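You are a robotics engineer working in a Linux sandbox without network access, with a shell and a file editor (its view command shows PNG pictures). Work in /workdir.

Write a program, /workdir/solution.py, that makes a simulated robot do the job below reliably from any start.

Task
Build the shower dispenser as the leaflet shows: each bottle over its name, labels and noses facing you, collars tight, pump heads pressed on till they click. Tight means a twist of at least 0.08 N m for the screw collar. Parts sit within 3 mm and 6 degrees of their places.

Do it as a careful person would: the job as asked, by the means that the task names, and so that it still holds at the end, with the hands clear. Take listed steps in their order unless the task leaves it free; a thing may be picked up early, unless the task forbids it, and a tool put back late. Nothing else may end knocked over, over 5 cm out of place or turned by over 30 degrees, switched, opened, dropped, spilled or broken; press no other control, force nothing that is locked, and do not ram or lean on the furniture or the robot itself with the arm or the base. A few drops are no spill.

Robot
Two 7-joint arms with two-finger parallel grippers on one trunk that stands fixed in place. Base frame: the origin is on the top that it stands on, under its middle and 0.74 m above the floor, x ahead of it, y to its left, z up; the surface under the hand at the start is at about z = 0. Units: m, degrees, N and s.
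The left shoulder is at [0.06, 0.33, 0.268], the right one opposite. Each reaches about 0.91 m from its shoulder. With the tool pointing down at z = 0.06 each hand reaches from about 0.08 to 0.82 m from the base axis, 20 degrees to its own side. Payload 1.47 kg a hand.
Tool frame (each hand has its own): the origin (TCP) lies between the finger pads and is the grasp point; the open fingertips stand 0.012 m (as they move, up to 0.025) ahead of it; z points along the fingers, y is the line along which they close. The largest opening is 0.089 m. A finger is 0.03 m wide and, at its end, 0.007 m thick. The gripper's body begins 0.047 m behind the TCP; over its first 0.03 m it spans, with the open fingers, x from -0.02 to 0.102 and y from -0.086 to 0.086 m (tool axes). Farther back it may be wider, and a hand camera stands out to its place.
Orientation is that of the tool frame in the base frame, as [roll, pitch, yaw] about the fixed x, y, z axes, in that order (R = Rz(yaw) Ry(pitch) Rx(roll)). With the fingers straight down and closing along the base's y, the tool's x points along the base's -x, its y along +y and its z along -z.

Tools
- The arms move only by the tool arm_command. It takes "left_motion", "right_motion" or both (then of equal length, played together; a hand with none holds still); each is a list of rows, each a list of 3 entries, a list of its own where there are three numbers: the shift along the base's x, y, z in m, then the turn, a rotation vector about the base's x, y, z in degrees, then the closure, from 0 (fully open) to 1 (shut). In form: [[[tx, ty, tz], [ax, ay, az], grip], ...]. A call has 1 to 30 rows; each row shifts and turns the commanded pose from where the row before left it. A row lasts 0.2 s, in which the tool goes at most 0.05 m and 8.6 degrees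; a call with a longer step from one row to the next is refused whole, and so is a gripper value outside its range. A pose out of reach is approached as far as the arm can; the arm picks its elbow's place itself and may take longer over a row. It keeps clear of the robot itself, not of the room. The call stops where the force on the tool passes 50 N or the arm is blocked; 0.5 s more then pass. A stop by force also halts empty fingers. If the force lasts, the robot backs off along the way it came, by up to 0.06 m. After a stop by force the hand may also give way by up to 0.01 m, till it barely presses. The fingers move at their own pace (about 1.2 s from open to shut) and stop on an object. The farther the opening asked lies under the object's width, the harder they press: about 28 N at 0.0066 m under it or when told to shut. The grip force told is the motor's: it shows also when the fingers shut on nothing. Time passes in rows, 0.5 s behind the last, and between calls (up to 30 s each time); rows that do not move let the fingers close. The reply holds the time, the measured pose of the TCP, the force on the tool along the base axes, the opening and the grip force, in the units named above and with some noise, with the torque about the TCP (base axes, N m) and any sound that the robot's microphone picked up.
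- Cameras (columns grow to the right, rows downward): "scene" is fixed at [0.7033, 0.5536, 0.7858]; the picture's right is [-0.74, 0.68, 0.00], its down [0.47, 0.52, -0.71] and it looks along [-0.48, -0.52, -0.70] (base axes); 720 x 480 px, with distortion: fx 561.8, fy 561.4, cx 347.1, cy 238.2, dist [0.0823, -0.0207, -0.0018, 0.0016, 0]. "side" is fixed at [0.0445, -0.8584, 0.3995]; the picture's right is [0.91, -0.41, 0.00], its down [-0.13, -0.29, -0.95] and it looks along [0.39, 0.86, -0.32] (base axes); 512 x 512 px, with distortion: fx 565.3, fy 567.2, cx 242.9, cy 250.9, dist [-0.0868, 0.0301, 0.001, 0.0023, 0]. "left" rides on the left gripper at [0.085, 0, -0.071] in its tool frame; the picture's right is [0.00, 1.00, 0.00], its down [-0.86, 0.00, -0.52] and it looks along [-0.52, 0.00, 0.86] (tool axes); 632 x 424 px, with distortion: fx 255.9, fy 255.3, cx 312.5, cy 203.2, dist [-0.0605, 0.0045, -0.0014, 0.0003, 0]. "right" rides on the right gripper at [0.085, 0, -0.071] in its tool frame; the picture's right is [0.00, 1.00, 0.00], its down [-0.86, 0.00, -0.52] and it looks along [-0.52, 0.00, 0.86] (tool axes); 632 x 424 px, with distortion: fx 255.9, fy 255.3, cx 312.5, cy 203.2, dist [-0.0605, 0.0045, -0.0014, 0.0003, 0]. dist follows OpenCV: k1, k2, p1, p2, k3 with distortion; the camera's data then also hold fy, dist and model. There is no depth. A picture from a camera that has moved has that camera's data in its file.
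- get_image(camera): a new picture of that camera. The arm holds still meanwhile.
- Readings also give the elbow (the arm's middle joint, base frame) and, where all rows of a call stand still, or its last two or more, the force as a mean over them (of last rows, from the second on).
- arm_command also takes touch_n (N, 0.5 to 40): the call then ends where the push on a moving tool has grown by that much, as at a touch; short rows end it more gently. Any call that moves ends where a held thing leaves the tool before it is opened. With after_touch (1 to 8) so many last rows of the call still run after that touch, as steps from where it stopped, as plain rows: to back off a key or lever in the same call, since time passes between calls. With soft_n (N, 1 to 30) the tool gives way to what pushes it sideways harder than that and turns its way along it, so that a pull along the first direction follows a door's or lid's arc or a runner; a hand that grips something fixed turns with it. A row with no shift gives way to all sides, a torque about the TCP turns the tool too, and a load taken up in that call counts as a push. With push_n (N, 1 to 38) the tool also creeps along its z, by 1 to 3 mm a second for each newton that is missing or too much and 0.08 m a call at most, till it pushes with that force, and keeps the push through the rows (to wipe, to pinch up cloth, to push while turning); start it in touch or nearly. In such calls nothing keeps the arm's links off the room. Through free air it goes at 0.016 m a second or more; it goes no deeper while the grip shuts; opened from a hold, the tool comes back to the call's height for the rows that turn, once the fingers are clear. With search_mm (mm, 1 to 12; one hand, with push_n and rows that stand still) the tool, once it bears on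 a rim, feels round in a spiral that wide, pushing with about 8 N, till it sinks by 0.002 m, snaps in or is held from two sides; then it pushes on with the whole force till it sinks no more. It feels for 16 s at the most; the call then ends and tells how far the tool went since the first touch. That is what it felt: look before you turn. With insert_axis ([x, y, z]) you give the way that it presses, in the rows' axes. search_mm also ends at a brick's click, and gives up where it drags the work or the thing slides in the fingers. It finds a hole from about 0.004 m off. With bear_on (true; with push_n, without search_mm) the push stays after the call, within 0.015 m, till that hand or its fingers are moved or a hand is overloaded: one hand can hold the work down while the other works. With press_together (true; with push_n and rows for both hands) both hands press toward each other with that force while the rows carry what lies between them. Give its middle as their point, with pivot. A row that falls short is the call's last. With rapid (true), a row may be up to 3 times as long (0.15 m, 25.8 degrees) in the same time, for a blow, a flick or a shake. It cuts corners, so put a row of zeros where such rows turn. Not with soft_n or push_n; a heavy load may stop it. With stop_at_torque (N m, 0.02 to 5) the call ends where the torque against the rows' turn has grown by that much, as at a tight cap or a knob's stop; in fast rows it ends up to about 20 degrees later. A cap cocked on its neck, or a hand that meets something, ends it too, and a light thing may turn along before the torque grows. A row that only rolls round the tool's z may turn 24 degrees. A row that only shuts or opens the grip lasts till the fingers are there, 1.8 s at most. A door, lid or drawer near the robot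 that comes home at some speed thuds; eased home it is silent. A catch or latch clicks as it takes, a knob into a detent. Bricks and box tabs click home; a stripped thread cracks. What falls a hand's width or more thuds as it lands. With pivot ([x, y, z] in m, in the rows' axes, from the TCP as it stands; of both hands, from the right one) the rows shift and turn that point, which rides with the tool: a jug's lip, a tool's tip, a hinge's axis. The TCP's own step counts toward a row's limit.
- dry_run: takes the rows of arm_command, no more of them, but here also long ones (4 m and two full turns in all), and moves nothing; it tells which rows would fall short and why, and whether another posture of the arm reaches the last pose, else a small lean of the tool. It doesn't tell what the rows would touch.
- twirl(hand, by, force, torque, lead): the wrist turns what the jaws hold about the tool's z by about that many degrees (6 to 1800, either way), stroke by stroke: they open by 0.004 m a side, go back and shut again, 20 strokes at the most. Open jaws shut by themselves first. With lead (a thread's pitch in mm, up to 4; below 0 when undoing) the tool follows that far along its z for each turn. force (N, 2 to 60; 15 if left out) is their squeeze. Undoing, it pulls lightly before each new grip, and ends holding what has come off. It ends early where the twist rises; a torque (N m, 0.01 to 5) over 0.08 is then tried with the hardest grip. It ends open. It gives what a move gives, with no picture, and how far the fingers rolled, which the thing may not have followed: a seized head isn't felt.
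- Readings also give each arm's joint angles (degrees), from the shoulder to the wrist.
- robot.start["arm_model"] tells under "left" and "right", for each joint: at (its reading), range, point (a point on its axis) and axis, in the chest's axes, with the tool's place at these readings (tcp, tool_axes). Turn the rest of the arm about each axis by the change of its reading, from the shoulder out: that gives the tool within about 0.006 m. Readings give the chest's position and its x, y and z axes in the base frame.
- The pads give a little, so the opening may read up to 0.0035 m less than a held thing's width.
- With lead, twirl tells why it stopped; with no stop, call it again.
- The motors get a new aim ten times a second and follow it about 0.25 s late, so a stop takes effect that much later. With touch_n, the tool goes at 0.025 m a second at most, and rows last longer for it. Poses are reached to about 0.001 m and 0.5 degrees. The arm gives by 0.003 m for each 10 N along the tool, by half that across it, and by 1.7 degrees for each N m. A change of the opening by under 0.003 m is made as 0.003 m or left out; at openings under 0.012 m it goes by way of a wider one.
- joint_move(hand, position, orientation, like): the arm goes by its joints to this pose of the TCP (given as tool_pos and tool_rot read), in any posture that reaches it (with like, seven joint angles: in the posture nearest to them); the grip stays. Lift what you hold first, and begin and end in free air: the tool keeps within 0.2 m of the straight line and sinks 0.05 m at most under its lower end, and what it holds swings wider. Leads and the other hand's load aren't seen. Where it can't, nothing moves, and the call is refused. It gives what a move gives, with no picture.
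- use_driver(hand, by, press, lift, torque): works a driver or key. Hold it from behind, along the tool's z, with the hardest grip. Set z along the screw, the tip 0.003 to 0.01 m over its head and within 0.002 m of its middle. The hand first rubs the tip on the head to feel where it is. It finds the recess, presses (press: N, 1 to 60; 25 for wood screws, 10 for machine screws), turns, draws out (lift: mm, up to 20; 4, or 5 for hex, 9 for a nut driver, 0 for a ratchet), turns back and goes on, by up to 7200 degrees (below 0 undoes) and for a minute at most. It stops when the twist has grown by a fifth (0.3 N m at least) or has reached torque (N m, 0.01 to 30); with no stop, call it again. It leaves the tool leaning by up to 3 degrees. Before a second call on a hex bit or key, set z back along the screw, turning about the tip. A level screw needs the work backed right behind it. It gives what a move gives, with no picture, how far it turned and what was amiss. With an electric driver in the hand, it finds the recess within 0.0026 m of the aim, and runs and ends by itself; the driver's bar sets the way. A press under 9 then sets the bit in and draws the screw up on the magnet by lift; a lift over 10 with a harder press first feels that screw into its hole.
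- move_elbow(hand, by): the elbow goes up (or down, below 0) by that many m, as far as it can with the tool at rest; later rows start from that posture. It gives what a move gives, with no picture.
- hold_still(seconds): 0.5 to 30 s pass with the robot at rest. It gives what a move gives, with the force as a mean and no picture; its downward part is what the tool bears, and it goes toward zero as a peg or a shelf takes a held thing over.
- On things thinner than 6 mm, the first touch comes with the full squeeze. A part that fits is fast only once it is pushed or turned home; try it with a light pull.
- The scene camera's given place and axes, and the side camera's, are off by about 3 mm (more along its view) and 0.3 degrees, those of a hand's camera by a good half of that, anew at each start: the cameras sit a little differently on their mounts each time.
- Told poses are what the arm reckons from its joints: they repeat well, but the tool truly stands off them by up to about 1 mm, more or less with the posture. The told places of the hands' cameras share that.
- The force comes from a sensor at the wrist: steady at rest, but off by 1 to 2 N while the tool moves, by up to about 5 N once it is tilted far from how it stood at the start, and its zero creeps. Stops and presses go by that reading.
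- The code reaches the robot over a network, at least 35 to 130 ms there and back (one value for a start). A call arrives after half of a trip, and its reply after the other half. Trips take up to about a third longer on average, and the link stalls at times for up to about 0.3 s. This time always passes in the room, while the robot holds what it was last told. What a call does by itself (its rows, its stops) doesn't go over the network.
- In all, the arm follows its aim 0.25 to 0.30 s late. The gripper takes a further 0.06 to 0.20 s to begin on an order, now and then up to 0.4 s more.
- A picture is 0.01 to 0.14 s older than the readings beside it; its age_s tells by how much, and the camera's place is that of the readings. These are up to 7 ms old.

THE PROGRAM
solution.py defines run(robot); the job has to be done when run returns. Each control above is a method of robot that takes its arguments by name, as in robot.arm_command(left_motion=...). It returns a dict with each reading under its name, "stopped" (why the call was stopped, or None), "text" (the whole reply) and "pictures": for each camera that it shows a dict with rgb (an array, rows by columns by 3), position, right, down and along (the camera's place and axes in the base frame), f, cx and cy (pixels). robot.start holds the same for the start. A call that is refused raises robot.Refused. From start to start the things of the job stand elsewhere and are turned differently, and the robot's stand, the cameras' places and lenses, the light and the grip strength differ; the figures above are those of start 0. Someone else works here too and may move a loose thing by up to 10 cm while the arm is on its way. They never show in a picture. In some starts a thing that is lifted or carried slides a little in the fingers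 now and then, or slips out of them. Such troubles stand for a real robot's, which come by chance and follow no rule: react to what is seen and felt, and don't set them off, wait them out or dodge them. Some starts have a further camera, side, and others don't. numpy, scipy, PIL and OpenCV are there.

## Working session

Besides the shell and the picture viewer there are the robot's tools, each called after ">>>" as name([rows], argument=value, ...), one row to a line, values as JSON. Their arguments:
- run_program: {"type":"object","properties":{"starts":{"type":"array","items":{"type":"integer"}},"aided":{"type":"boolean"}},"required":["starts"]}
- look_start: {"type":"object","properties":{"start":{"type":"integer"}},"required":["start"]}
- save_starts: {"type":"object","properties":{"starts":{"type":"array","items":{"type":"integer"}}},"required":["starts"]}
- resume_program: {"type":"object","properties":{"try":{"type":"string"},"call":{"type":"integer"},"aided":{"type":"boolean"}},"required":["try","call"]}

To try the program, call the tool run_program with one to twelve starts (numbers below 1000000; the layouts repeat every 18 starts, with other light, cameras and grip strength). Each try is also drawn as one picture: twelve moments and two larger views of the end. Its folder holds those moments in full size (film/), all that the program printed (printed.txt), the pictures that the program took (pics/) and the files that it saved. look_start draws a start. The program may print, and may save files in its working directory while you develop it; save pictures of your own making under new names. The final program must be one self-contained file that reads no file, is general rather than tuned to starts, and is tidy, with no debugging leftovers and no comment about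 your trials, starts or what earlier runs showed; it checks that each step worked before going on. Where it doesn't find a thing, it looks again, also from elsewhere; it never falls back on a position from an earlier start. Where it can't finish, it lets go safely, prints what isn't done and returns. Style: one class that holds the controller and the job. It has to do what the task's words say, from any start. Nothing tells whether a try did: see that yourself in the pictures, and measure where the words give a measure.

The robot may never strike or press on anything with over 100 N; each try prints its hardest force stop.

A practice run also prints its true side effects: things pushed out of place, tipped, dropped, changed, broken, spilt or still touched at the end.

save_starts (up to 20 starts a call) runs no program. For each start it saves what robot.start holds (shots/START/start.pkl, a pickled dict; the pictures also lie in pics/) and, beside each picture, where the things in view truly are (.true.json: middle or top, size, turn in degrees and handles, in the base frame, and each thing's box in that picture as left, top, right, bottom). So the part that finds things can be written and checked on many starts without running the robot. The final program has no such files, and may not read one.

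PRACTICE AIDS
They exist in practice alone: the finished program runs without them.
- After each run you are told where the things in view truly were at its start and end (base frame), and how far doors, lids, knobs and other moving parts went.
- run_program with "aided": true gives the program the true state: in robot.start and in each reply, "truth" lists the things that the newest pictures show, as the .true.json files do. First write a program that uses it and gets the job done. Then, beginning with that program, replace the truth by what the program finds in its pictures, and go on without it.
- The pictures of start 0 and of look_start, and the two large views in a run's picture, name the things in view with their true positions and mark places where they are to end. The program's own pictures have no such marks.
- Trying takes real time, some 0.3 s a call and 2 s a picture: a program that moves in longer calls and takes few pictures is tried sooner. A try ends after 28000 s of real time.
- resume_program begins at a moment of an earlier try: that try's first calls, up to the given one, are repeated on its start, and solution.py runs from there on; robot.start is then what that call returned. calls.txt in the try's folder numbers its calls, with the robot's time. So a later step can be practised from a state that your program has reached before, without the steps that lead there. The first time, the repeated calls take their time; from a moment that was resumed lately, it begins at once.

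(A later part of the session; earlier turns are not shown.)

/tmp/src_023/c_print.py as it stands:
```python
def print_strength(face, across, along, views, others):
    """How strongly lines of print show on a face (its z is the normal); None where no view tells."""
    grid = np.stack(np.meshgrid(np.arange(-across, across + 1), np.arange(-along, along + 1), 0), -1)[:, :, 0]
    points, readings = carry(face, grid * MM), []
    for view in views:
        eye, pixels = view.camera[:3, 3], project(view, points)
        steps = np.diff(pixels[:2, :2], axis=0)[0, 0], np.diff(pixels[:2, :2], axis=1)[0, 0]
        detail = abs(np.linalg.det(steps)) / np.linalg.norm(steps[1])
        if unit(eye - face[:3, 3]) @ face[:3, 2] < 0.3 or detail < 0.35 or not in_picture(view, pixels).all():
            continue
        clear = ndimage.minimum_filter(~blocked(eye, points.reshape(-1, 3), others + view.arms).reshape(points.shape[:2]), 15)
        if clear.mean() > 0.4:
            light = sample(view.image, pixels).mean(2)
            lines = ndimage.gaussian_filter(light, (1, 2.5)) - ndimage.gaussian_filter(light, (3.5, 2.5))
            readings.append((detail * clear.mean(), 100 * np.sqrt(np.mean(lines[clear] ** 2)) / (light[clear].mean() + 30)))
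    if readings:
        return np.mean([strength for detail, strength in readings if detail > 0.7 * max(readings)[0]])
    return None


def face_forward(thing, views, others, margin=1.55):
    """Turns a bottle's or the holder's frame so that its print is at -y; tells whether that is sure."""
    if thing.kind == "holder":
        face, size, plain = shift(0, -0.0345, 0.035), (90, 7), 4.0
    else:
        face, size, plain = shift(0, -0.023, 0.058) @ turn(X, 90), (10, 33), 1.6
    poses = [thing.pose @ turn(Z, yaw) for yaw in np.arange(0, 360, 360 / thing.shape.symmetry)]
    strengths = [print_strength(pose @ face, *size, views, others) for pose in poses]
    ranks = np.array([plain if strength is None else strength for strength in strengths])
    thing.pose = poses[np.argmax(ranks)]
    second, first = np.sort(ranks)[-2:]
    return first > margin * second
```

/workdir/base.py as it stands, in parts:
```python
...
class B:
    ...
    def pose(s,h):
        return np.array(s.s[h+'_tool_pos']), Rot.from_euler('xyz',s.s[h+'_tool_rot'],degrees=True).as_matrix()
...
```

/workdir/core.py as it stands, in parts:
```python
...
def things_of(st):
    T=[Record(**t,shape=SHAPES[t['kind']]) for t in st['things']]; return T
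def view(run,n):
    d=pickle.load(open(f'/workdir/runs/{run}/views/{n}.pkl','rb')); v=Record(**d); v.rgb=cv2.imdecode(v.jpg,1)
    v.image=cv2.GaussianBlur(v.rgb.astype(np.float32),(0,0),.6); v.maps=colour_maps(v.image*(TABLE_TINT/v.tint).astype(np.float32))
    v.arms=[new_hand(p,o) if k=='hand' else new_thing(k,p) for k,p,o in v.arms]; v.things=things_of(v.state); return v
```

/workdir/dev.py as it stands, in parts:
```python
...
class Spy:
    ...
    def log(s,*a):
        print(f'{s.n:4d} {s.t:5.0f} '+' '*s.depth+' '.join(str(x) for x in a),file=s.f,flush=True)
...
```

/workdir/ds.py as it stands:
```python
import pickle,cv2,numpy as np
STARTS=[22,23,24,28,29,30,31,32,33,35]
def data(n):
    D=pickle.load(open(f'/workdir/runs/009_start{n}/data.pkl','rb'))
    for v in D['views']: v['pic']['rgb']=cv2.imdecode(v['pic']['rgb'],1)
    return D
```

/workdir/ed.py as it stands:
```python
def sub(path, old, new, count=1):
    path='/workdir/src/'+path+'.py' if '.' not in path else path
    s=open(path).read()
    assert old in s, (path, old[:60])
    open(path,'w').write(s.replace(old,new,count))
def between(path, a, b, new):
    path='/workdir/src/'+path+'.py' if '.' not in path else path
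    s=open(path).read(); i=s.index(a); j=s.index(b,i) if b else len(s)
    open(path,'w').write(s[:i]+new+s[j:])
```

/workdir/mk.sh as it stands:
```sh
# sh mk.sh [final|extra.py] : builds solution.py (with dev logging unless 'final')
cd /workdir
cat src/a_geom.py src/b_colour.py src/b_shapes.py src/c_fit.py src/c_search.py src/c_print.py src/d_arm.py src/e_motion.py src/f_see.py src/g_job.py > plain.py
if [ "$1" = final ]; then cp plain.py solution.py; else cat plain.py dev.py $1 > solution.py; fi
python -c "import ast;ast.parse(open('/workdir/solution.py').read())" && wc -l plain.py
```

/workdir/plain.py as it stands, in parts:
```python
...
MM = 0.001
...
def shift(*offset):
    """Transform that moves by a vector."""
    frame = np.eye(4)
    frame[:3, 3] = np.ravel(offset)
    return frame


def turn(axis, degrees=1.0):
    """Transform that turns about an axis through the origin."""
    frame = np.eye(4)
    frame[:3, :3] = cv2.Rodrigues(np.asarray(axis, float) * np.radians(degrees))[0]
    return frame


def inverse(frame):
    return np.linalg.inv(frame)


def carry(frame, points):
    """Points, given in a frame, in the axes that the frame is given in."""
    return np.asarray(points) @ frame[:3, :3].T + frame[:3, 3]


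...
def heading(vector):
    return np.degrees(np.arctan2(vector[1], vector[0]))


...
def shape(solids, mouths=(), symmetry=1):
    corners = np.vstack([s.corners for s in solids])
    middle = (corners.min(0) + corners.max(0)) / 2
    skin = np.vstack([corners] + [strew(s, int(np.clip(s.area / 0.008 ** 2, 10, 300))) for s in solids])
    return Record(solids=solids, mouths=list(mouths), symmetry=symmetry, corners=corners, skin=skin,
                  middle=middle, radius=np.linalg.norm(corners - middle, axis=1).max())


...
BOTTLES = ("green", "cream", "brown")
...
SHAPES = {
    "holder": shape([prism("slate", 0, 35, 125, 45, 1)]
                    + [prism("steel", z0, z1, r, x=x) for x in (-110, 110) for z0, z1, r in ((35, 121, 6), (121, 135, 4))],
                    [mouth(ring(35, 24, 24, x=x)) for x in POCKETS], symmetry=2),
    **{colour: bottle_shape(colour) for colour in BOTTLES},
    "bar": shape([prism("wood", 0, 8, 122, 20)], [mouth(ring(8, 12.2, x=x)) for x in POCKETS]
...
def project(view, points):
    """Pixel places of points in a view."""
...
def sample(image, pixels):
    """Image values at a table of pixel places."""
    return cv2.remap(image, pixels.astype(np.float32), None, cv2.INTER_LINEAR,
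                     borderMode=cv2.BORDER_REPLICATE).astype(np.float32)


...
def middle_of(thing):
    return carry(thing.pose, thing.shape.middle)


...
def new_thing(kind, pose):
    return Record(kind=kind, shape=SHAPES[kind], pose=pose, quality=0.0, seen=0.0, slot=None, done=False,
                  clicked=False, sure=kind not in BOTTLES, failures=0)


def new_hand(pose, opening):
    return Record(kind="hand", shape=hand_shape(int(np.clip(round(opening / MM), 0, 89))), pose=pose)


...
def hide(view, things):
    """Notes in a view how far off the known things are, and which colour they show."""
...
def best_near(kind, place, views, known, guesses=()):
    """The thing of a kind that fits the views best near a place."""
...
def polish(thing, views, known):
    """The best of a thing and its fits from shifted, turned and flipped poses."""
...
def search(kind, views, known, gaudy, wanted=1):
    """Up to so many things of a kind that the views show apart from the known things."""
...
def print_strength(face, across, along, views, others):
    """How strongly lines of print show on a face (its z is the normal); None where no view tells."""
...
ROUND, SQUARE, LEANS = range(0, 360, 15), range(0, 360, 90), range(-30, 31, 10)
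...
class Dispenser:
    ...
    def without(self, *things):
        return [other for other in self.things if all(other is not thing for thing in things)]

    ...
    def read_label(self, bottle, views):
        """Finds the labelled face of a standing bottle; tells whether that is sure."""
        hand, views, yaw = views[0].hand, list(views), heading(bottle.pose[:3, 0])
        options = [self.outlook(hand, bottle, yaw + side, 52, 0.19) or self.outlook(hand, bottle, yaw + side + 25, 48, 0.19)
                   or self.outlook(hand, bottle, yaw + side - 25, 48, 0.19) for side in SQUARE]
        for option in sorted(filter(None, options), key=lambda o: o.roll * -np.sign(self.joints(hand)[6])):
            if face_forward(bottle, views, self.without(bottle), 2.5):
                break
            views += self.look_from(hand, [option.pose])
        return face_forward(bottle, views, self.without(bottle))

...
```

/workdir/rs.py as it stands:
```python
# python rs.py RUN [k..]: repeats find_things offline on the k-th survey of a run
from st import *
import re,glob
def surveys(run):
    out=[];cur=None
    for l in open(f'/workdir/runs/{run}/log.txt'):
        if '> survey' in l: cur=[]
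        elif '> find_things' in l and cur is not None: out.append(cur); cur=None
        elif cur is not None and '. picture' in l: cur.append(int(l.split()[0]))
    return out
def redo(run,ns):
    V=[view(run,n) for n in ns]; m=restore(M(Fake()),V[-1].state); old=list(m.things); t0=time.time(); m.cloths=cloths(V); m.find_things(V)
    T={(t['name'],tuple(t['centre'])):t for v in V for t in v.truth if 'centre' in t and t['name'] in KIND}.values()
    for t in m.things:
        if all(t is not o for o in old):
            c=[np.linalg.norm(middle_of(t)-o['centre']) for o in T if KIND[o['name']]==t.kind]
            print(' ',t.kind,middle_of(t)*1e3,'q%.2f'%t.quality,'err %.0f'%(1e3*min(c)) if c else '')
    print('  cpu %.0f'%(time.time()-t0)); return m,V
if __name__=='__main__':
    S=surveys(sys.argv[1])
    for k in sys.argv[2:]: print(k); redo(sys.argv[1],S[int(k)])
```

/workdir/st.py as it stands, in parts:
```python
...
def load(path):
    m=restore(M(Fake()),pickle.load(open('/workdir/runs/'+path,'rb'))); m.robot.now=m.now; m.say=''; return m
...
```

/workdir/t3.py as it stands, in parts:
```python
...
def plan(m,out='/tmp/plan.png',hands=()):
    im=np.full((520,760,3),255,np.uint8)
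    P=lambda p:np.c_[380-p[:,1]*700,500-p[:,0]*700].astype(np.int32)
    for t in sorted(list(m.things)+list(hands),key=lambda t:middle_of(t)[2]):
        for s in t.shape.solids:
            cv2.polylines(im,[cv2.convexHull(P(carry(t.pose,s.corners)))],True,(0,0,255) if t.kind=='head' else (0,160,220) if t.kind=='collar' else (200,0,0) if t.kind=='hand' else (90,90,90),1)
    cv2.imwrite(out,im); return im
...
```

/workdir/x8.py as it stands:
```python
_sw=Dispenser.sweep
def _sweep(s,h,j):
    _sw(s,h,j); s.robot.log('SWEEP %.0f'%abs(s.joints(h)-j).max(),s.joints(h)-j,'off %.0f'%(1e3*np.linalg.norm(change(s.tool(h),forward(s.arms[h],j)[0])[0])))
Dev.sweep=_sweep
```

```bash
cd /workdir; awk '($1>=165 && $1<=175)||($1>=199 && $1<=207)' runs/024_start141/log.txt | sed 's/F \[[^]]*\]//; s/  */ /g' | cut -c1-140; ls runs/024_start144/views | sort -n | awk -F. '$1>109 && $1<124' | tr '\n' ' '; cat core.py; cat sv.py; cat lab.py | head -30
```

```text
 165 463 . picture l
 165 463 < measure d [-0.2 -0.6 0. ] [0. 0. 0.1] q0.57 green [240.6 111.7 81.6] y-89.1 t0.0 q0.52 ERR [ 0.6 -0.3 -0.4] dy-0.1 truetilt 0
 165 463 > do_step
 165 463 > study cream [385.1 401.9 68.1] y46.7 t0.4 q0.25
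 166 465 . arm_c l p [239.6 112.8 226.4] o 55.9 
 167 467 . arm_c l p [239.9 113.3 329.2] o 55.9 
 168 468 . arm_c l p [240. 113.3 329.2] o 88.8 
 169 470 . joint l p [338.6 402.3 179.7] o 88.8 
 170 470 . picture l
 171 474 . joint l p [408.5 441.8 179.9] o 88.8 
 172 474 . picture l
 173 477 . joint l p [385.2 355.5 180.1] o 88.8 
 174 477 . picture l
 175 487 . joint l p [189.3 560.4 360.4] o 88.8 
 175 487 !! study no camera gets a close view of the cream
 175 487 > survey
 199 524 . joint r p [ 189.6 -559.9 360.6] o 88.4 
 199 524 > find_things
 199 524 < adopt cpu0 cream [384.2 401.4 68. ] y46.9 t0.3 q0.23 ERR [-0.8 -0.6 0. ] dy-1.1 truetilt 0 
 199 524 < find_things cpu18 left [1.3 0.2 1.8] [ 0.5 -0.1 -3. ] right [-0.7 -0.6 2. ] [-0.5 0.6 -0.1]
 199 524 > do_step
 199 524 > study cream [384.2 401.4 68. ] y46.9 t0.3 q0.23
 200 546 . joint l p [384.3 371.9 155.6] o 88.8 
 201 546 . picture l
 202 549 . joint l p [399. 426. 195.] o 88.8 
 203 550 . arm_c l p [398.7 426.4 156.3] o 88.8 
 204 550 . picture l
 205 553 . joint l p [355.8 401.4 155.5] o 88.8 
 206 553 . picture l
 207 565 . joint l p [189.9 559.8 360.1] o 88.8 
 207 565 !! study no camera gets a close view of the cream
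 207 565 > survey
114.pkl 116.pkl 118.pkl 122.pkl exec(open('/workdir/plain.py').read())
import pickle
np.set_printoptions(linewidth=200,precision=1,suppress=True)
KIND={'slate holder':'holder','square green bottle':'green','square cream bottle':'cream','square brown bottle':'brown','locking bar':'bar','dip-tube pump':'pump','screw collar':'collar','pump head':'head','dispenser leaflet':'leaflet','pump board':'pump board','bottle board':'bottle board'}
def mkview(v):
    p=v['pic']; cam=shift(p['position']); cam[:3,:3]=Rotation.from_matrix(np.array([p['right'],p['down'],p['along']]).T).as_matrix()
    tool=shift(v['pose'][0]); tool[:3,:3]=v['pose'][1]
    return Record(maps={},rgb=p['rgb'],image=cv2.GaussianBlur(p['rgb'].astype(np.float32),(0,0),.6),told=cam,camera=cam,inward=inverse(cam),focal=np.array([p['f'],p['fy']]),centre=np.array([p['cx'],p['cy']]),dist=np.array(p['dist'],float),hand=v.get('hand'),tool=tool,tag=v.get('tag'),
       arms=[new_hand(tool,v['open'])])
def truthings(T):
    out=[]
    for t in T:
        if t['name'] not in KIND: continue
        k=KIND[t['name']]; s=SHAPES[k]
        o=new_thing(k,shift(t['centre'])@turn(Z,t['yaw'])@shift(-s.middle)); vars(o).update(tilt=t['tilt'],centre=np.array(t['centre']),yaw=t['yaw']); out.append(o)
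    return out
def draw(view,things,others,c,half,size=300,rot=True,col=(255,0,255)):
    uv=project(view,np.array(c)); k=2*half/size
    M=np.array([[k,0,uv[0]-half],[0,k,uv[1]-half]])
    im=cv2.warpAffine(np.ascontiguousarray(view.rgb[:,:,::-1]),M,(size,size),flags=cv2.INTER_CUBIC|cv2.WARP_INVERSE_MAP)
    for t in things:
        P,N,C=outline(t,view,[o for o in others if o is not t]+view.arms)
        for p in (project(view,P)-uv+half)/k: cv2.circle(im,(int(p[0]*16),int(p[1]*16)),14,col,-1,cv2.LINE_AA,4)
    return im[::-1,::-1].copy() if rot else im
def fitted(n):
    D=pickle.load(open(f'/workdir/runs/009_start{n}/data.pkl','rb')); T=truthings(D['truth']); F=pickle.load(open(f'/workdir/v/fit{n}.pkl','rb'))
    for t,p,q in zip(T,F['poses'],F['q']): t.pose=p; t.q=q
    return T,F
def labelled(n):
    import ds
    D=ds.data(n); V=[mkview(v) for v in D['views']]; T,F=fitted(n)
    for v in V: v.camera=v.told@F['trims'][v.hand]; v.inward=inverse(v.camera)
    for h in HANDS:
        tint=np.median([t for t in (table_tint(v) for v in V[:10] if v.hand==h) if t is not None],axis=0)
        for v in V:
            if v.hand==h: v.image*=np.array([1.13,1.03,0.84])/tint
    return V,T
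def things_of(st):
    T=[Record(**t,shape=SHAPES[t['kind']]) for t in st['things']]; return T
def view(run,n):
    d=pickle.load(open(f'/workdir/runs/{run}/views/{n}.pkl','rb')); v=Record(**d); v.rgb=cv2.imdecode(v.jpg,1)
    v.image=cv2.GaussianBlur(v.rgb.astype(np.float32),(0,0),.6); v.maps=colour_maps(v.image*(TABLE_TINT/v.tint).astype(np.float32))
    v.arms=[new_hand(p,o) if k=='hand' else new_thing(k,p) for k,p,o in v.arms]; v.things=things_of(v.state); return v
# python sv.py RUN:N[:kind] ... : logged views with the outlines of the known things -> /tmp/plan.png
from core import *
import sys
ims=[]
for a in sys.argv[1:]:
    run,n,*k=a.split(':'); v=view(run,int(n)); im=np.ascontiguousarray(v.rgb[:,:,::-1])
    for t in v.things:
        if k and t.kind not in k: continue
        P,N,C=outline(t,v,[o for o in v.things if o is not t]+v.arms)
        for p in project(v,P): cv2.circle(im,(int(p[0]),int(p[1])),1,(255,0,255),-1)
    ims.append(cv2.resize(im[::-1,::-1],None,fx=.7,fy=.7,interpolation=cv2.INTER_AREA))
while len(ims)>3 and len(ims)%3: ims.append(ims[0]*0)
cv2.imwrite('/tmp/plan.png',np.vstack([np.hstack(ims[i:i+3]) for i in range(0,len(ims),3)]))
# fit all things from their true places, with camera trims; saves /workdir/v/fit{n}.pkl
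import ds,pickle,sys,time
from core import *
def tilted(t,V,T):
    best=None; s=t.shape
    near=sorted(V,key=lambda v:np.linalg.norm(v.camera[:3,3]-t.centre)+(not in_picture(v,project(v,t.centre),30)))[:5]
    for az in range(0,360,20 if t.tilt<170 else 360):
      for dy in ((0,) if t.kind=='collar' or t.tilt<40 else (0,90,180,270) if t.kind=='head' else (0,)):
        ax=turn(Z,az)[:3,0]
        R=turn(ax,t.tilt)@turn(Z,(t.yaw if t.tilt<40 else az+dy) if t.tilt<170 else t.yaw)
        for R in ([R] if t.tilt<170 else [turn(Z,a)@R for a in range(0,360,30)]):
          c=Record(kind=t.kind,shape=s,pose=shift(t.centre)@R@shift(-s.middle))
          q=fit([c],near,[o for o in T if o.tilt==0],[spread(2,2,2,15,15,15)],(4,3,2))[0]
          if best is None or q>best[0]: best=(q,c.pose)
    t.pose=best[1]
for n in map(int,sys.argv[1:]):
    t0=time.time(); D=ds.data(n); V=[mkview(v) for v in D['views']]; T=truthings(D['truth']); trims={h:np.eye(4) for h in HANDS}
    U=[t for t in T if t.tilt==0]; A=[t for t in U if t.kind in('holder','bar','green','brown','pump board','bottle board')]
    fit(A,V,U,[spread(1,1,.05,.02,.02,1)]*len(A),(4,3,2,2),trims=trims)
    for t in T:
        if t.tilt: tilted(t,V,T)
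    q=[fit([t],V,T,[spread(3,3,3,5,5,5)],(3,2,2))[0] for t in T]
    print(n,round(time.time()-t0),*[np.r_[trims[h][:3,3]*1e3,change(np.eye(4),trims[h])[1]] for h in HANDS])
    pickle.dump(dict(trims=trims,poses=[t.pose for t in T],q=q),open(f'v/fit{n}.pkl','wb'))
```

```bash
cd /workdir; python sv.py 024_start141:170:none 024_start141:172:none 024_start141:174:none 024_start144:114:none 024_start144:116:none 024_start144:118:none; cat > ta.py <<'E'
from core import *
for run,ns in (('024_start141',(170,172,174)),('024_start141',(201,204,206)),('024_start144',(114,116,118))):
    V=[view(run,n) for n in ns]; T=V[0].things; p=[t for t in T if t.kind=='cream'][0]; K=[t for t in T if t is not p]
    for v in V: hide(v,K)
    f=polish(best_near('cream',carry(p.pose,p.shape.solids[0].middle),V,K,[p.pose]),V,K); print(run,V[0].tint*100,'near',middle_of(f)*1e3,'%.2f'%f.quality,[(middle_of(s)*1e3,'%.2f'%s.quality) for s in search('cream',V,K,[])])
    face=shift(0, -0.023, 0.058) @ turn(X, 90)
    for y in SQUARE: print('  yaw %.0f'%heading((f.pose@turn(Z,y))[:3,0]),[(lambda s:s and round(s,2))(print_strength(f.pose@turn(Z,y)@face,10,33,[v],K)) for v in V])
E
python ta.py | sed 's/np.float32//g; s/array//g'
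```

```text
024_start141 [113.3 104.   82.4] near [385.2 402.1  68.1] 0.19 [(([616.8, -80.5,  31.5]), '0.32')]
  yaw 50 [None, None, None]
  yaw 140 [None, (0.15), None]
  yaw -130 [(0.21), None, None]
  yaw -40 [None, None, (0.21)]
024_start141 [113.3 104.   82.4] near [385.1 402.   67.7] 0.19 [(([554.2, 164.8,  66.6]), '0.25')]
  yaw 139 [None, (0.11), None]
  yaw -131 [None, None, (0.22)]
  yaw -41 [(0.18), None, None]
  yaw 49 [None, None, None]
024_start144 [122.2 102.5  75.7] near [486.7 262.3  66.5] 0.37 [(([486.7, 262.3,  66.5]), '0.37')]
  yaw 111 [None, (0.32), None]
  yaw -159 [(0.59), None, None]
  yaw -69 [None, None, (0.39)]
  yaw 21 [None, None, None]
```

View /tmp/plan.png

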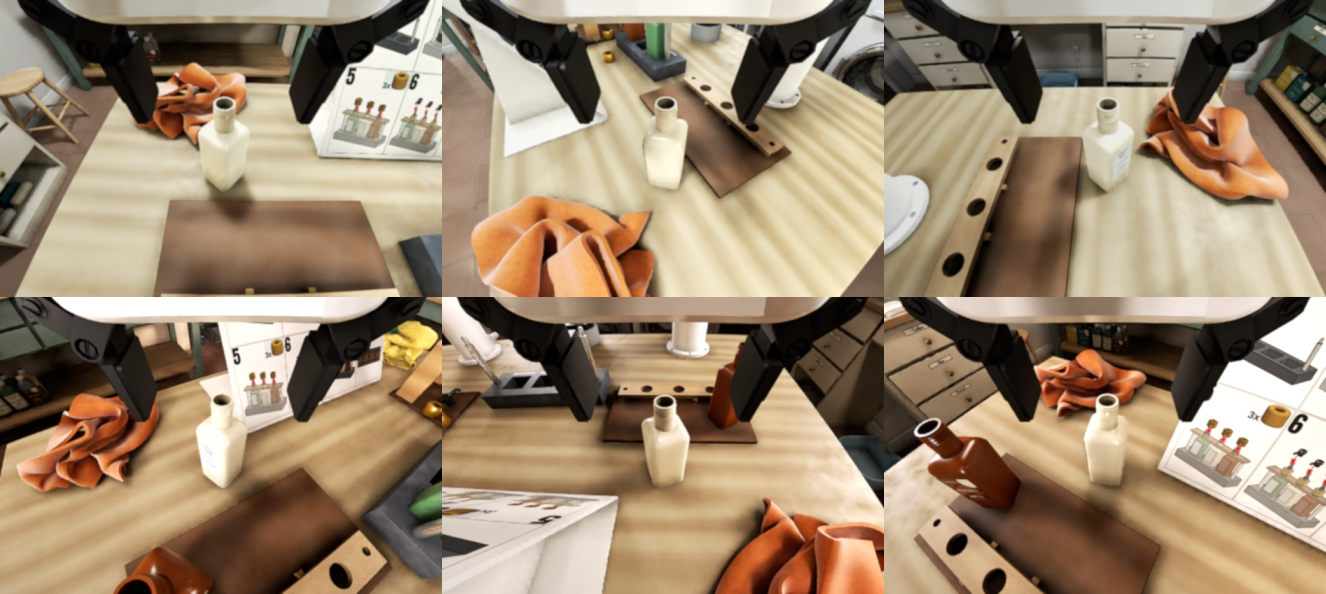

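```bash
cd /workdir; sed -n 1,42p src/b_shapes.py; sed -n '/^def outline/,$p' src/b_shapes.py; grep -n "def mouth" -A8 src/*.py
```

```text
def bottle_shape(colour):
    body = solid(colour, ring(0, 21, 21, 5), ring(3, 23, 23, 7), ring(96, 23, 23, 7), ring(102, 20, 20, 8),
                 ring(107, 13))
    return shape([body, prism(colour, 106, 135, 10.8)], [mouth(ring(135, 8.5))], symmetry=4)


@functools.cache
def hand_shape(opening):
    """Gripper and wrist in the tool frame, at an opening in whole millimetres."""
    half, tip = opening / 2, fingertip(opening * MM) / MM
    pieces = []
    for side in (1, -1):
        pieces += [
            solid("black", ring(tip, 15, 3.5, y=side * (half + 3.5)), ring(tip - 10, 15, 3.5, y=side * (half + 3.5)),
                  ring(tip - 24, 15, 7.5, y=side * (half + 7.5)), ring(tip - 37, 15, 7.5, y=side * (half + 7.5))),
            solid("black", ring(tip - 37, 15, 8, y=side * (half + 9)), ring(tip - 61, 15, 16, y=side * (half + 20)),
                  ring(tip - 76, 8, 26, y=side * (half + 24)))]
    pieces += [solid("white", ring(-46, 21, 40), ring(-59, 27, 54), ring(-90, 33, 55), ring(-150, 40, 55, 30)),
               prism("white", -125, -79, 18, 21, x=-44), prism("black", -106, -60, 22, 18, x=93),
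               solid("black", ring(-128, 12, 12, x=42), ring(-85, 12, 12, x=80)),
               prism("white", -188, -150, 41, 58, 38), prism("white", -300, -185, 46)]
    return shape(pieces)


def fingertip(opening):
    """How far the fingertips stand ahead of the TCP."""
    return np.sqrt(0.055 ** 2 - (opening / 2 - 0.009) ** 2) - 0.030


BOTTLES = ("green", "cream", "brown")
POCKETS = np.array([-66, 0, 66])
SHAPES = {
    "holder": shape([prism("slate", 0, 35, 125, 45, 1)]
                    + [prism("steel", z0, z1, r, x=x) for x in (-110, 110) for z0, z1, r in ((35, 121, 6), (121, 135, 4))],
                    [mouth(ring(35, 24, 24, x=x)) for x in POCKETS], symmetry=2),
    **{colour: bottle_shape(colour) for colour in BOTTLES},
    "bar": shape([prism("wood", 0, 8, 122, 20)], [mouth(ring(8, 12.2, x=x)) for x in POCKETS]
                 + [mouth(ring(8, 4.8, x=x)) for x in (-110, 110)], symmetry=2),
    "pump": shape([prism("black", 2, 14, 7), prism("black", 14, 32.7, 3.75), prism("white", 0, 2, 11),
                   prism("white", -30, 0, 7.5), prism("white", -118, -30, 2.5)], symmetry=0),
    "collar": shape([solid("gold", ring(0, 15.7), ring(21.5, 15.7), ring(23, 14.5))],
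                    [mouth(ring(23, 7.5)), mouth(ring(0, 14.3), -Z)], symmetry=0),
def outline(thing, view, others):
    """Points on a thing's visible outline: place, outward direction in the picture, colour inside."""
    to_camera = view.inward @ thing.pose
    eye = inverse(to_camera)[:3, 3]
    pieces = thing.shape.solids + [m for m in thing.shape.mouths if unit(eye - m.middle) @ m.facing > 0.25]
    points, normals, owners = [], [], []
    for index, piece in enumerate(pieces):
        local = carry(to_camera, piece.corners)
        if local[:, 2].min() < 0.01:
            continue
        flat = local[:, :2] / local[:, 2:] * view.focal
        order = cv2.convexHull(flat.astype(np.float32), returnPoints=False).ravel()
        order = np.r_[order, order[0]]
        sides = np.diff(flat[order], axis=0)
        run = np.r_[0, np.cumsum(np.linalg.norm(sides, axis=1))]
        count = int(np.clip(run[-1] / 3, 6, 110))
        at = np.interp((np.arange(count) + 0.5) / count * run[-1], run, np.arange(len(run)))
        side = at.astype(int)
        first, second = piece.corners[order[side]], piece.corners[order[side + 1]]
        points.append(first + (second - first) * (at - side)[:, None])
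        normals.append(unit(sides[side][:, ::-1] * [1, -1]))
        owners.append(np.full(count, index))
    if not points:
        return np.zeros((0, 3)), np.zeros((0, 2)), np.zeros(0, str)
    points, normals, owners = carry(thing.pose, np.vstack(points)), np.vstack(normals), np.concatenate(owners)
    colours = np.array([piece.colour for piece in pieces])[owners]
    local = carry(view.inward, points)
    beside = local + 1.5 * np.c_[normals / view.focal, np.zeros(len(local))] * local[:, 2:]
    keep = in_picture(view, project(view, points), 5)
    for other in [thing] + others:
        frame = inverse(view.inward @ other.pose)
        for index, piece in enumerate(other.shape.solids):
            depth = pierce(piece, frame[:3, 3], beside @ frame[:3, :3].T)
            hidden = (depth < 0.985) | (np.isfinite(depth) & (colours == piece.colour))
            keep &= ~hidden | ((owners == index) & (other is thing))
    return points[keep], normals[keep], colours[keep]


src/a_geom.py:138:def mouth(rim, facing=Z):
src/a_geom.py-139-    """Rim of a dark opening, seen from the side that it faces."""
src/a_geom.py-140-    return Record(colour="hole", corners=rim, middle=rim.mean(0), facing=facing)
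src/a_geom.py-141-
src/a_geom.py-142-
src/a_geom.py-143-def shape(solids, mouths=(), symmetry=1):
src/a_geom.py-144-    corners = np.vstack([s.corners for s in solids])
src/a_geom.py-145-    middle = (corners.min(0) + corners.max(0)) / 2
src/a_geom.py-146-    skin = np.vstack([corners] + [strew(s, int(np.clip(s.area / 0.008 ** 2, 10, 300))) for s in solids])
```

```bash
cd /workdir; cat > lb.py <<'E'
# collects rectified bottle faces from all logged read_label events -> /tmp/faces.pkl
from core import *
import glob,re
out=[]
for f in sorted(glob.glob('runs/01[6-9]*/log.txt')+glob.glob('runs/02*/log.txt')):
    run=f.split('/')[1]; start=None; ns=sorted(int(x.split('/')[-1][:-4]) for x in glob.glob(f'runs/{run}/views/*.pkl'))
    for l in open(f):
        if '> study' in l: start=int(l.split()[0])
        m=re.search(r'< read_label cpu\d+ (\w+) .* dy(-?[\d.]+) truetilt (\d+) (\w+)',l)
        if not m: continue
        end=int(l.split()[0]); nxt=[n for n in ns if n>end]
        if not nxt: continue
        T=things_of(pickle.load(open(f'runs/{run}/views/{nxt[0]}.pkl','rb'))['state']); p=[t for t in T if t.kind==m[1]]
        if not p: continue
        p=p[0]; K=[t for t in T if t is not p]; P=p.pose@turn(Z,-90*round(float(m[2])/90))
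        for i,n in enumerate([n for n in ns if start<n<=end]):
            d=pickle.load(open(f'runs/{run}/views/{n}.pkl','rb')); v=Record(**d); v.image=cv2.GaussianBlur(cv2.imdecode(v.jpg,1).astype(np.float32),(0,0),.6)
            v.arms=[new_hand(q,o) if k=='hand' else new_thing(k,q) for k,q,o in v.arms]
            for y in SQUARE:
                face=P@turn(Z,y)@shift(0,-.023,.058)@turn(X,90); s=print_strength(face,10,33,[v],K)
                if s is None: continue
                g=np.stack(np.meshgrid(np.arange(-22,23),np.arange(-50,46),0),-1)[:,:,0]; px=project(v,carry(face,g*MM))
                out.append(dict(run=run,end=end,n=n,i=i,kind=m[1],side=y,s=float(s),im=sample(v.image,px),detail=np.linalg.norm(px[51,22]-px[50,22]),sure=m[4],wrong=abs(float(m[2]))>45))
pickle.dump(out,open('/tmp/faces.pkl','wb'))
for k in BOTTLES:
    for lab in (1,0):
        s=np.array([o['s'] for o in out if o['kind']==k and (o['side']==0)==lab]); print(k,lab,len(s),np.percentile(s,(0,2,10,50,90,98,100))*10)
print(sorted({(o['run'],o['kind'],o['sure']) for o in out if o['wrong']}))
E
python lb.py; du -sh runs; df -h /workdir | tail -1
```

```text
green 1 94 [28.4 32.2 43.6 59.1 71.8 77.9 85.4]
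green 0 225 [1.6 2.7 3.1 4.2 6.1 7.6 9.7]
cream 1 98 [ 5.9 11.6 23.7 35.7 50.9 57.7 59.4]
cream 0 333 [0.4 0.7 1.2 3.  5.1 6.4 8.9]
brown 1 74 [ 66.6  70.1  83.8 110.2 127.6 144.2 146.5]
brown 0 219 [2.4 2.5 3.  4.1 5.6 7.  7.9]
[('024_start144', 'cream', 'True')]
13G	runs
/dev/vda        252G   15G   67G  18% /
```

```bash
cd /workdir; cat > ta.py <<'E'
import pickle,cv2,numpy as np
D=pickle.load(open('/tmp/faces.pkl','rb'))
L=sorted([o for o in D if o['kind']=='cream' and o['side']==0],key=lambda o:o['s']); P=sorted([o for o in D if o['kind']=='cream' and o['side']],key=lambda o:-o['s'])
def row(R): return np.hstack([cv2.putText(cv2.resize(np.clip(o['im'][::-1,:,::-1],0,255).astype(np.uint8),None,fx=2,fy=2),'%.1f %.2f'%(o['s'],o['detail']),(2,12),0,.4,(0,0,255)) for o in R])
cv2.imwrite('/tmp/plan.png',np.vstack([row(L[:9]+L[-2:]),row(P[:11])]))
print([(o['run'][-7:],o['i']) for o in L[:9]])
E
python ta.py
```

```text
[('tart144', 0), ('tart126', 0), ('tart108', 2), ('start59', 2), ('tart112', 0), ('start76', 0), ('tart125', 2), ('tart113', 2), ('start54', 0)]
```

View /tmp/plan.png

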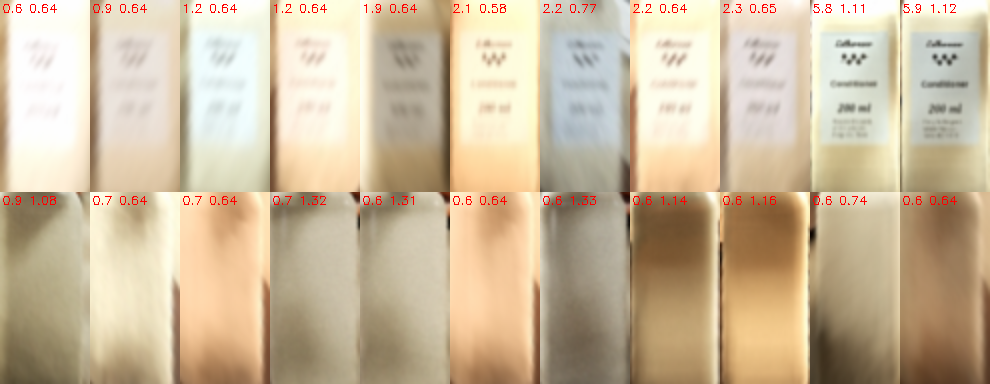

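```bash
cd /workdir; cat > ta.py <<'E'
import pickle,cv2,numpy as np
from scipy import ndimage as N
np.set_printoptions(linewidth=200,precision=2,suppress=True)
D=pickle.load(open('/tmp/faces.pkl','rb'))
def s0(im):
    l=im[17:84,12:33].mean(2); x=N.gaussian_filter(l,(1,2.5))-N.gaussian_filter(l,(3.5,2.5)); return 100*x.std()/(l.mean()+30)
def s1(im):
    l=im[17:84,12:33].mean(2); x=N.gaussian_filter(l,(1,2.5))-N.gaussian_filter(l,(3.5,2.5)); x-=N.gaussian_filter(x,(4,0)); return 100*x.std()/(l.mean()+30)
def s2(im):
    l=im[17:84,12:33].mean(2); x=N.gaussian_filter(l,(1.5,3))-N.gaussian_filter(l,(3.5,3)); x-=N.gaussian_filter(x,(4,0)); return 100*x[6:-6].std()/(l.mean()+30)
def s3(im):
    l=im[17:84,12:33].mean(2); x=N.gaussian_filter(l,(1,2.5))-N.gaussian_filter(l,(3.5,2.5)); return 100*x[6:-6].std()/(l.mean()+30)
for f in (s0,s1,s2,s3):
    for k in ('cream','green'):
        a=np.sort([f(o['im']) for o in D if o['kind']==k and o['side']==0]); b=np.sort([f(o['im']) for o in D if o['kind']==k and o['side']])
        print(f.__name__,k,a[:5],'med %.2f'%np.median(a),'|',b[-4:],'med %.2f'%np.median(b))
E
python ta.py
```

```text
s0 cream [0.59 0.95 1.17 1.19 1.9 ] med 3.57 | [0.67 0.68 0.7  0.89] med 0.30
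s0 green [2.84 2.97 3.26 3.32 3.44] med 5.91 | [4.05 4.15 4.61 5.13] med 0.42
s1 cream [0.5  0.8  0.99 1.03 1.62] med 3.23 | [0.44 0.44 0.46 0.49] med 0.17
s1 green [2.01 2.08 2.26 2.41 2.43] med 4.66 | [2.17 2.17 2.27 2.62] med 0.26
s2 cream [0.4  0.64 0.8  0.8  1.34] med 2.52 | [0.22 0.23 0.23 0.31] med 0.09
s2 green [0.81 0.89 1.1  1.11 1.16] med 2.77 | [1.62 1.67 1.73 1.99] med 0.16
s3 cream [0.63 0.99 1.24 1.24 2.03] med 3.85 | [0.54 0.55 0.58 0.61] med 0.18
s3 green [1.29 1.39 1.75 1.85 1.85] med 4.14 | [4.19 4.3  4.73 5.38] med 0.30
```

```bash
cd /workdir; cat > ta.py <<'E'
from ed import *
sub('c_print','''            readings.append((detail''','''            lines -= ndimage.gaussian_filter(lines, (4, 0))
            readings.append((detail''')
between('c_print','def face_forward',None,'''def face_forward(thing, views, others, last_look=True):
    """Turns a bottle's or the holder's frame so that its print is at -y; tells whether that is sure.

    Only after the last look does an unseen face count as printed, and only if the others are clearly plain.
    """
    if thing.kind == "holder":
        face, size, doubtful = shift(0, -0.0345, 0.035), (90, 7), 3.0
    else:
        face, size, doubtful = shift(0, -0.023, 0.058) @ turn(X, 90), (10, 33), 1.1
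    poses = [thing.pose @ turn(Z, yaw) for yaw in np.arange(0, 360, 360 / thing.shape.symmetry)]
    strengths = [print_strength(pose @ face, *size, views, others) for pose in poses]
    ranks = np.array([doubtful if strength is None else max(strength, doubtful / 4) for strength in strengths])
    thing.pose = poses[np.argmax(ranks)]
    second, first = np.sort(ranks)[-2:]
    if strengths[np.argmax(ranks)] is None:
        return last_look and first > 2.4 * second
    return first > (1.55 if last_look else 2.5) * second


''')
sub('f_see','self.without(bottle), 2.5):','self.without(bottle), last_look=False):')
E
python ta.py; sh mk.sh x8.py; tail -c 200 src/c_print.py | cat -A | tail -4; cat > ta.py <<'E'
from core import *
import glob,re
R=[]
for f in sorted(glob.glob('runs/02*/log.txt')):
    run=f.split('/')[1]; L=open(f).read().split('\n'); e=[int(l.split()[0]) for l in L if '< calibrate' in l]
    if not e: continue
    ns=sorted(int(x.split('/')[-1][:-4]) for x in glob.glob(f'runs/{run}/views/*.pkl')); st=pickle.load(open(f'runs/{run}/state_make_room.pkl','rb'))
    st=pickle.load(open(f'runs/{run}/views/{min(n for n in ns if n>e[0])}.pkl','rb'))['state']; T=things_of(st); H=T[st['holder']]; V=[]
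    for n in [n for n in ns if n<=e[0]][-16:]:
        v=Record(**pickle.load(open(f'runs/{run}/views/{n}.pkl','rb'))); v.image=cv2.GaussianBlur(cv2.imdecode(v.jpg,1).astype(np.float32),(0,0),.6)
        v.arms=[new_hand(q,o) if k=='hand' else new_thing(k,q) for k,q,o in v.arms]; v.camera=v.told@st['trims'][v.hand]; v.inward=inverse(v.camera); V.append(v)
    R.append([print_strength(H.pose@turn(Z,y)@shift(0,-.0345,.035),90,7,V,[t for t in T if t is not H]) or np.nan for y in (0,180)])
R=np.array(R); print(len(R),np.isnan(R).sum(0),np.sort(R[:,0])[:5],np.sort(R[:,1])[-5:],np.sort(R[:,0]/R[:,1])[:5])
E
python ta.py; cat fs.py
```

```text
2032 plain.py
        return last_look and first > 2.4 * second$
    return first > (1.55 if last_look else 2.5) * second$
$
$
48 [0 0] [3.4 7.8 7.9 7.9 8. ] [1.1 1.2 1.2 1.3 1.5] [6.2 6.6 6.6 7.2 7.5]
# python fs.py k PREFIX..: first survey of logged runs redone offline (every second run from k); prints weak or wrong finds
from rs import *
import os
runs=sorted(r for r in os.listdir('runs') if r.startswith(tuple(sys.argv[2:])))[int(sys.argv[1])::2]
for run in runs:
    V=[view(run,n) for n in surveys(run)[0]]; m=restore(M(Fake()),V[-1].state); t0=time.time()
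    for v in V: m.sort_colours(v)
    m.find_things(V); out=[]
    T={(t['name'],tuple(t['centre'])):t for v in V for t in v.truth if 'centre' in t and t['name'] in KIND}.values()
    for t in m.things[3:]:
        e=1e3*min(np.linalg.norm(middle_of(t)-o['centre']) for o in T if KIND[o['name']]==t.kind)
        if e>6 or t.quality<.33 or t.kind in ('leaflet','bottle board'): out.append(f'{t.kind[:2]}{t.quality*100:.0f}'+(f' ERR{e:.0f}' if e>6 else ''))
    print(run[2]+run[9:],*out,[k for k in COUNTS if m.missing(k)] or '','%.0fs'%(time.time()-t0),flush=True)
```

```bash
cd /workdir; grep -h "< adopt cpu. cream" runs/02*/log.txt | grep -o " q0\.[0-9]*" | sort | uniq -c | head -12 | tr '\n' ' '; echo; grep -H "< study cpu[0-9]* cream" runs/02*/log.txt | sed 's/\/log.* q0/ q0/; s/ ERR.*//; s/runs\///' | sort -k2 | head -6 | tr '\n' ' '; cat > ta.py <<'E'
from rs import *
import core
base=SHAPES['cream']
for run in ('024_start141','024_start144','024_start148','023_start137','022_start126'):
  sets=[surveys(run)[0]]+({'024_start141':[surveys(run)[2],(170,172,174),(201,204,206)]}.get(run,[]))
  for ns in sets:
    V=[view(run,n) for n in ns]; st=V[-1].state if len(V[-1].things)>5 else pickle.load(open(f'runs/{run}/state_calibrate.pkl','rb'))
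    K=[t for t in things_of(st) if t.kind!='cream']; c=[t['centre'] for v in V for t in v.truth if 'cream' in t['name']][0]; s=run[-3:]+' %d'%len(V)
    for v in V: v.camera=v.told@st['trims'][v.hand]; v.inward=inverse(v.camera)
    for w in (1,3):
        SHAPES['cream']=shape(base.solids,base.mouths*w,4)
        s+='  | '+' '.join('%.2f(%.0f)'%(t.quality,1e3*np.linalg.norm(middle_of(t)-c)) for t in search('cream',V,K,[],3))
    print(s,flush=True)
E
python ta.py
```

```text
      4  q0.22       1  q0.23       1  q0.25       1  q0.26       2  q0.27       6  q0.28       2  q0.29       1  q0.30       3  q0.31       6  q0.32       4  q0.33       3  q0.34 
020_start118 q0.26 023_start133 q0.26 024_start142 q0.26 022_start130 q0.27 022_start125 q0.28 022_start137 q0.29 141 10  | 0.25(0) 0.14(569) 0.16(355)  | 0.27(1) 0.17(572) 0.19(651)
141 10  | 0.21(0) 0.13(200) 0.11(219)  | 0.25(1) 0.14(201) 0.20(248)
141 3  | 0.23(478) 0.19(0) 0.24(295)  | 0.30(509) 0.24(0) 0.22(293)
141 3  | 0.31(510) 0.28(382) 0.19(0)  | 0.32(387) 0.50(480) 0.23(0)Traceback (most recent call last):
  File "/workdir/ta.py", line 5, in <module>
    sets=[surveys(run)[0]]+({'024_start141':[surveys(run)[2],(170,172,174),(201,204,206)]}.get(run,[]))
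                                             ~~~~~~~~~~~~^^^
IndexError: list index out of range
```

```bash
cd /workdir; cat > qs.py <<'E'
# lowest qualities of correct finds/measures in the logs
import glob,re,collections,sys
Q=collections.defaultdict(list)
for f in sorted(sum((glob.glob(f'runs/{p}*/log.txt') for p in sys.argv[1:]),[])):
    ctx=''
    for l in open(f):
        m=re.search(r'> (\w+)',l)
        if m: ctx=m[1]
        m=re.search(r'< (adopt|study) cpu\d+ ([a-z ]+) \[.* q([\d.]+)(?: ERR \[([^\]]*)\])?',l)
        if m:
            e=max(abs(float(x)) for x in m[4].split()) if m[4] else 0
            if m[1]=='adopt' or e<8: Q[m[1],m[2]].append((float(m[3]),f.split('start')[1].split('/')[0]))
        m=re.search(r'< measure d .*?\] q([\d.]+) ([a-z ]+) \[.* ERR \[([^\]]*)\]',l)
        if m and max(abs(float(x)) for x in m[3].split())<4: Q['m_'+ctx,m[2]].append((float(m[1]),f.split('start')[1].split('/')[0]))
for k,v in sorted(Q.items()):
    v.sort(); print(*k,len(v),' '.join(f'{q:.2f}@{s}' for q,s in v[:4]),'med',v[len(v)//2][0])
E
python qs.py 02
```

```text
adopt bar 50 0.30@106 0.30@112 0.31@105 0.31@105 med 0.39
adopt bottle board 48 0.23@105 0.23@105 0.27@108 0.27@112 med 0.41
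adopt brown 50 0.48@112 0.50@126 0.50@136 0.50@144 med 0.62
adopt collar 151 0.37@112 0.38@131 0.39@105 0.39@131 med 0.52
adopt cream 57 0.22@141 0.22@141 0.22@141 0.22@141 med 0.33
adopt green 50 0.49@137 0.50@137 0.51@137 0.54@108 med 0.62
adopt head 159 0.29@129 0.32@118 0.36@105 0.36@120 med 0.57
adopt holder 57 0.27@137 0.27@137 0.28@137 0.28@140 med 0.41
adopt leaflet 50 0.30@146 0.31@141 0.32@120 0.32@131 med 0.4
adopt pump 150 0.29@144 0.29@144 0.31@144 0.35@109 med 0.53
adopt pump board 48 0.38@138 0.40@140 0.42@118 0.43@136 med 0.54
m_aim_nose head 146 0.35@137 0.37@137 0.40@144 0.41@137 med 0.63
m_insert bar 46 0.24@105 0.24@108 0.26@136 0.27@120 med 0.34
m_insert brown 180 0.29@120 0.31@108 0.31@134 0.32@112 med 0.44
m_insert cream 186 0.27@129 0.27@130 0.27@135 0.28@131 med 0.4
m_insert green 186 0.28@120 0.28@120 0.28@129 0.28@129 med 0.46
m_insert holder 448 0.00@105 0.00@106 0.00@106 0.00@107 med 0.43
m_insert pump 636 0.00@109 0.00@113 0.00@113 0.00@113 med 0.51
m_slide_holder holder 146 0.28@144 0.29@51 0.30@118 0.30@137 med 0.46
m_take bar 48 0.39@125 0.40@105 0.41@113 0.41@121 med 0.47
m_take brown 58 0.34@132 0.35@132 0.38@112 0.38@127 med 0.55
m_take collar 145 0.02@105 0.24@125 0.25@136 0.27@143 med 0.45
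m_take cream 53 0.30@125 0.30@130 0.30@137 0.31@137 med 0.4
m_take green 61 0.43@136 0.43@141 0.44@125 0.45@131 med 0.57
m_take head 156 0.33@129 0.35@126 0.35@129 0.35@147 med 0.57
m_take pump 144 0.26@144 0.31@144 0.33@144 0.36@147 med 0.58
m_tighten collar 80 0.34@137 0.34@51 0.37@120 0.39@126 med 0.49
m_tighten pump 126 0.13@144 0.13@144 0.15@129 0.16@129 med 0.34
m_twirl collar 180 0.20@106 0.21@129 0.21@139 0.21@139 med 0.35
m_twirl pump 180 0.02@137 0.03@129 0.03@137 0.08@137 med 0.37
study bar 48 0.34@105 0.36@106 0.37@109 0.37@131 med 0.43
study brown 58 0.46@112 0.47@141 0.48@126 0.49@105 med 0.57
study collar 177 0.32@131 0.33@148 0.35@112 0.36@108 med 0.49
study cream 55 0.26@118 0.26@133 0.26@142 0.27@130 med 0.36
study green 63 0.45@108 0.48@109 0.48@126 0.48@136 med 0.56
study head 188 0.38@144 0.40@144 0.45@126 0.45@147 med 0.66
study pump 160 0.28@144 0.28@144 0.29@144 0.35@131 med 0.5
```

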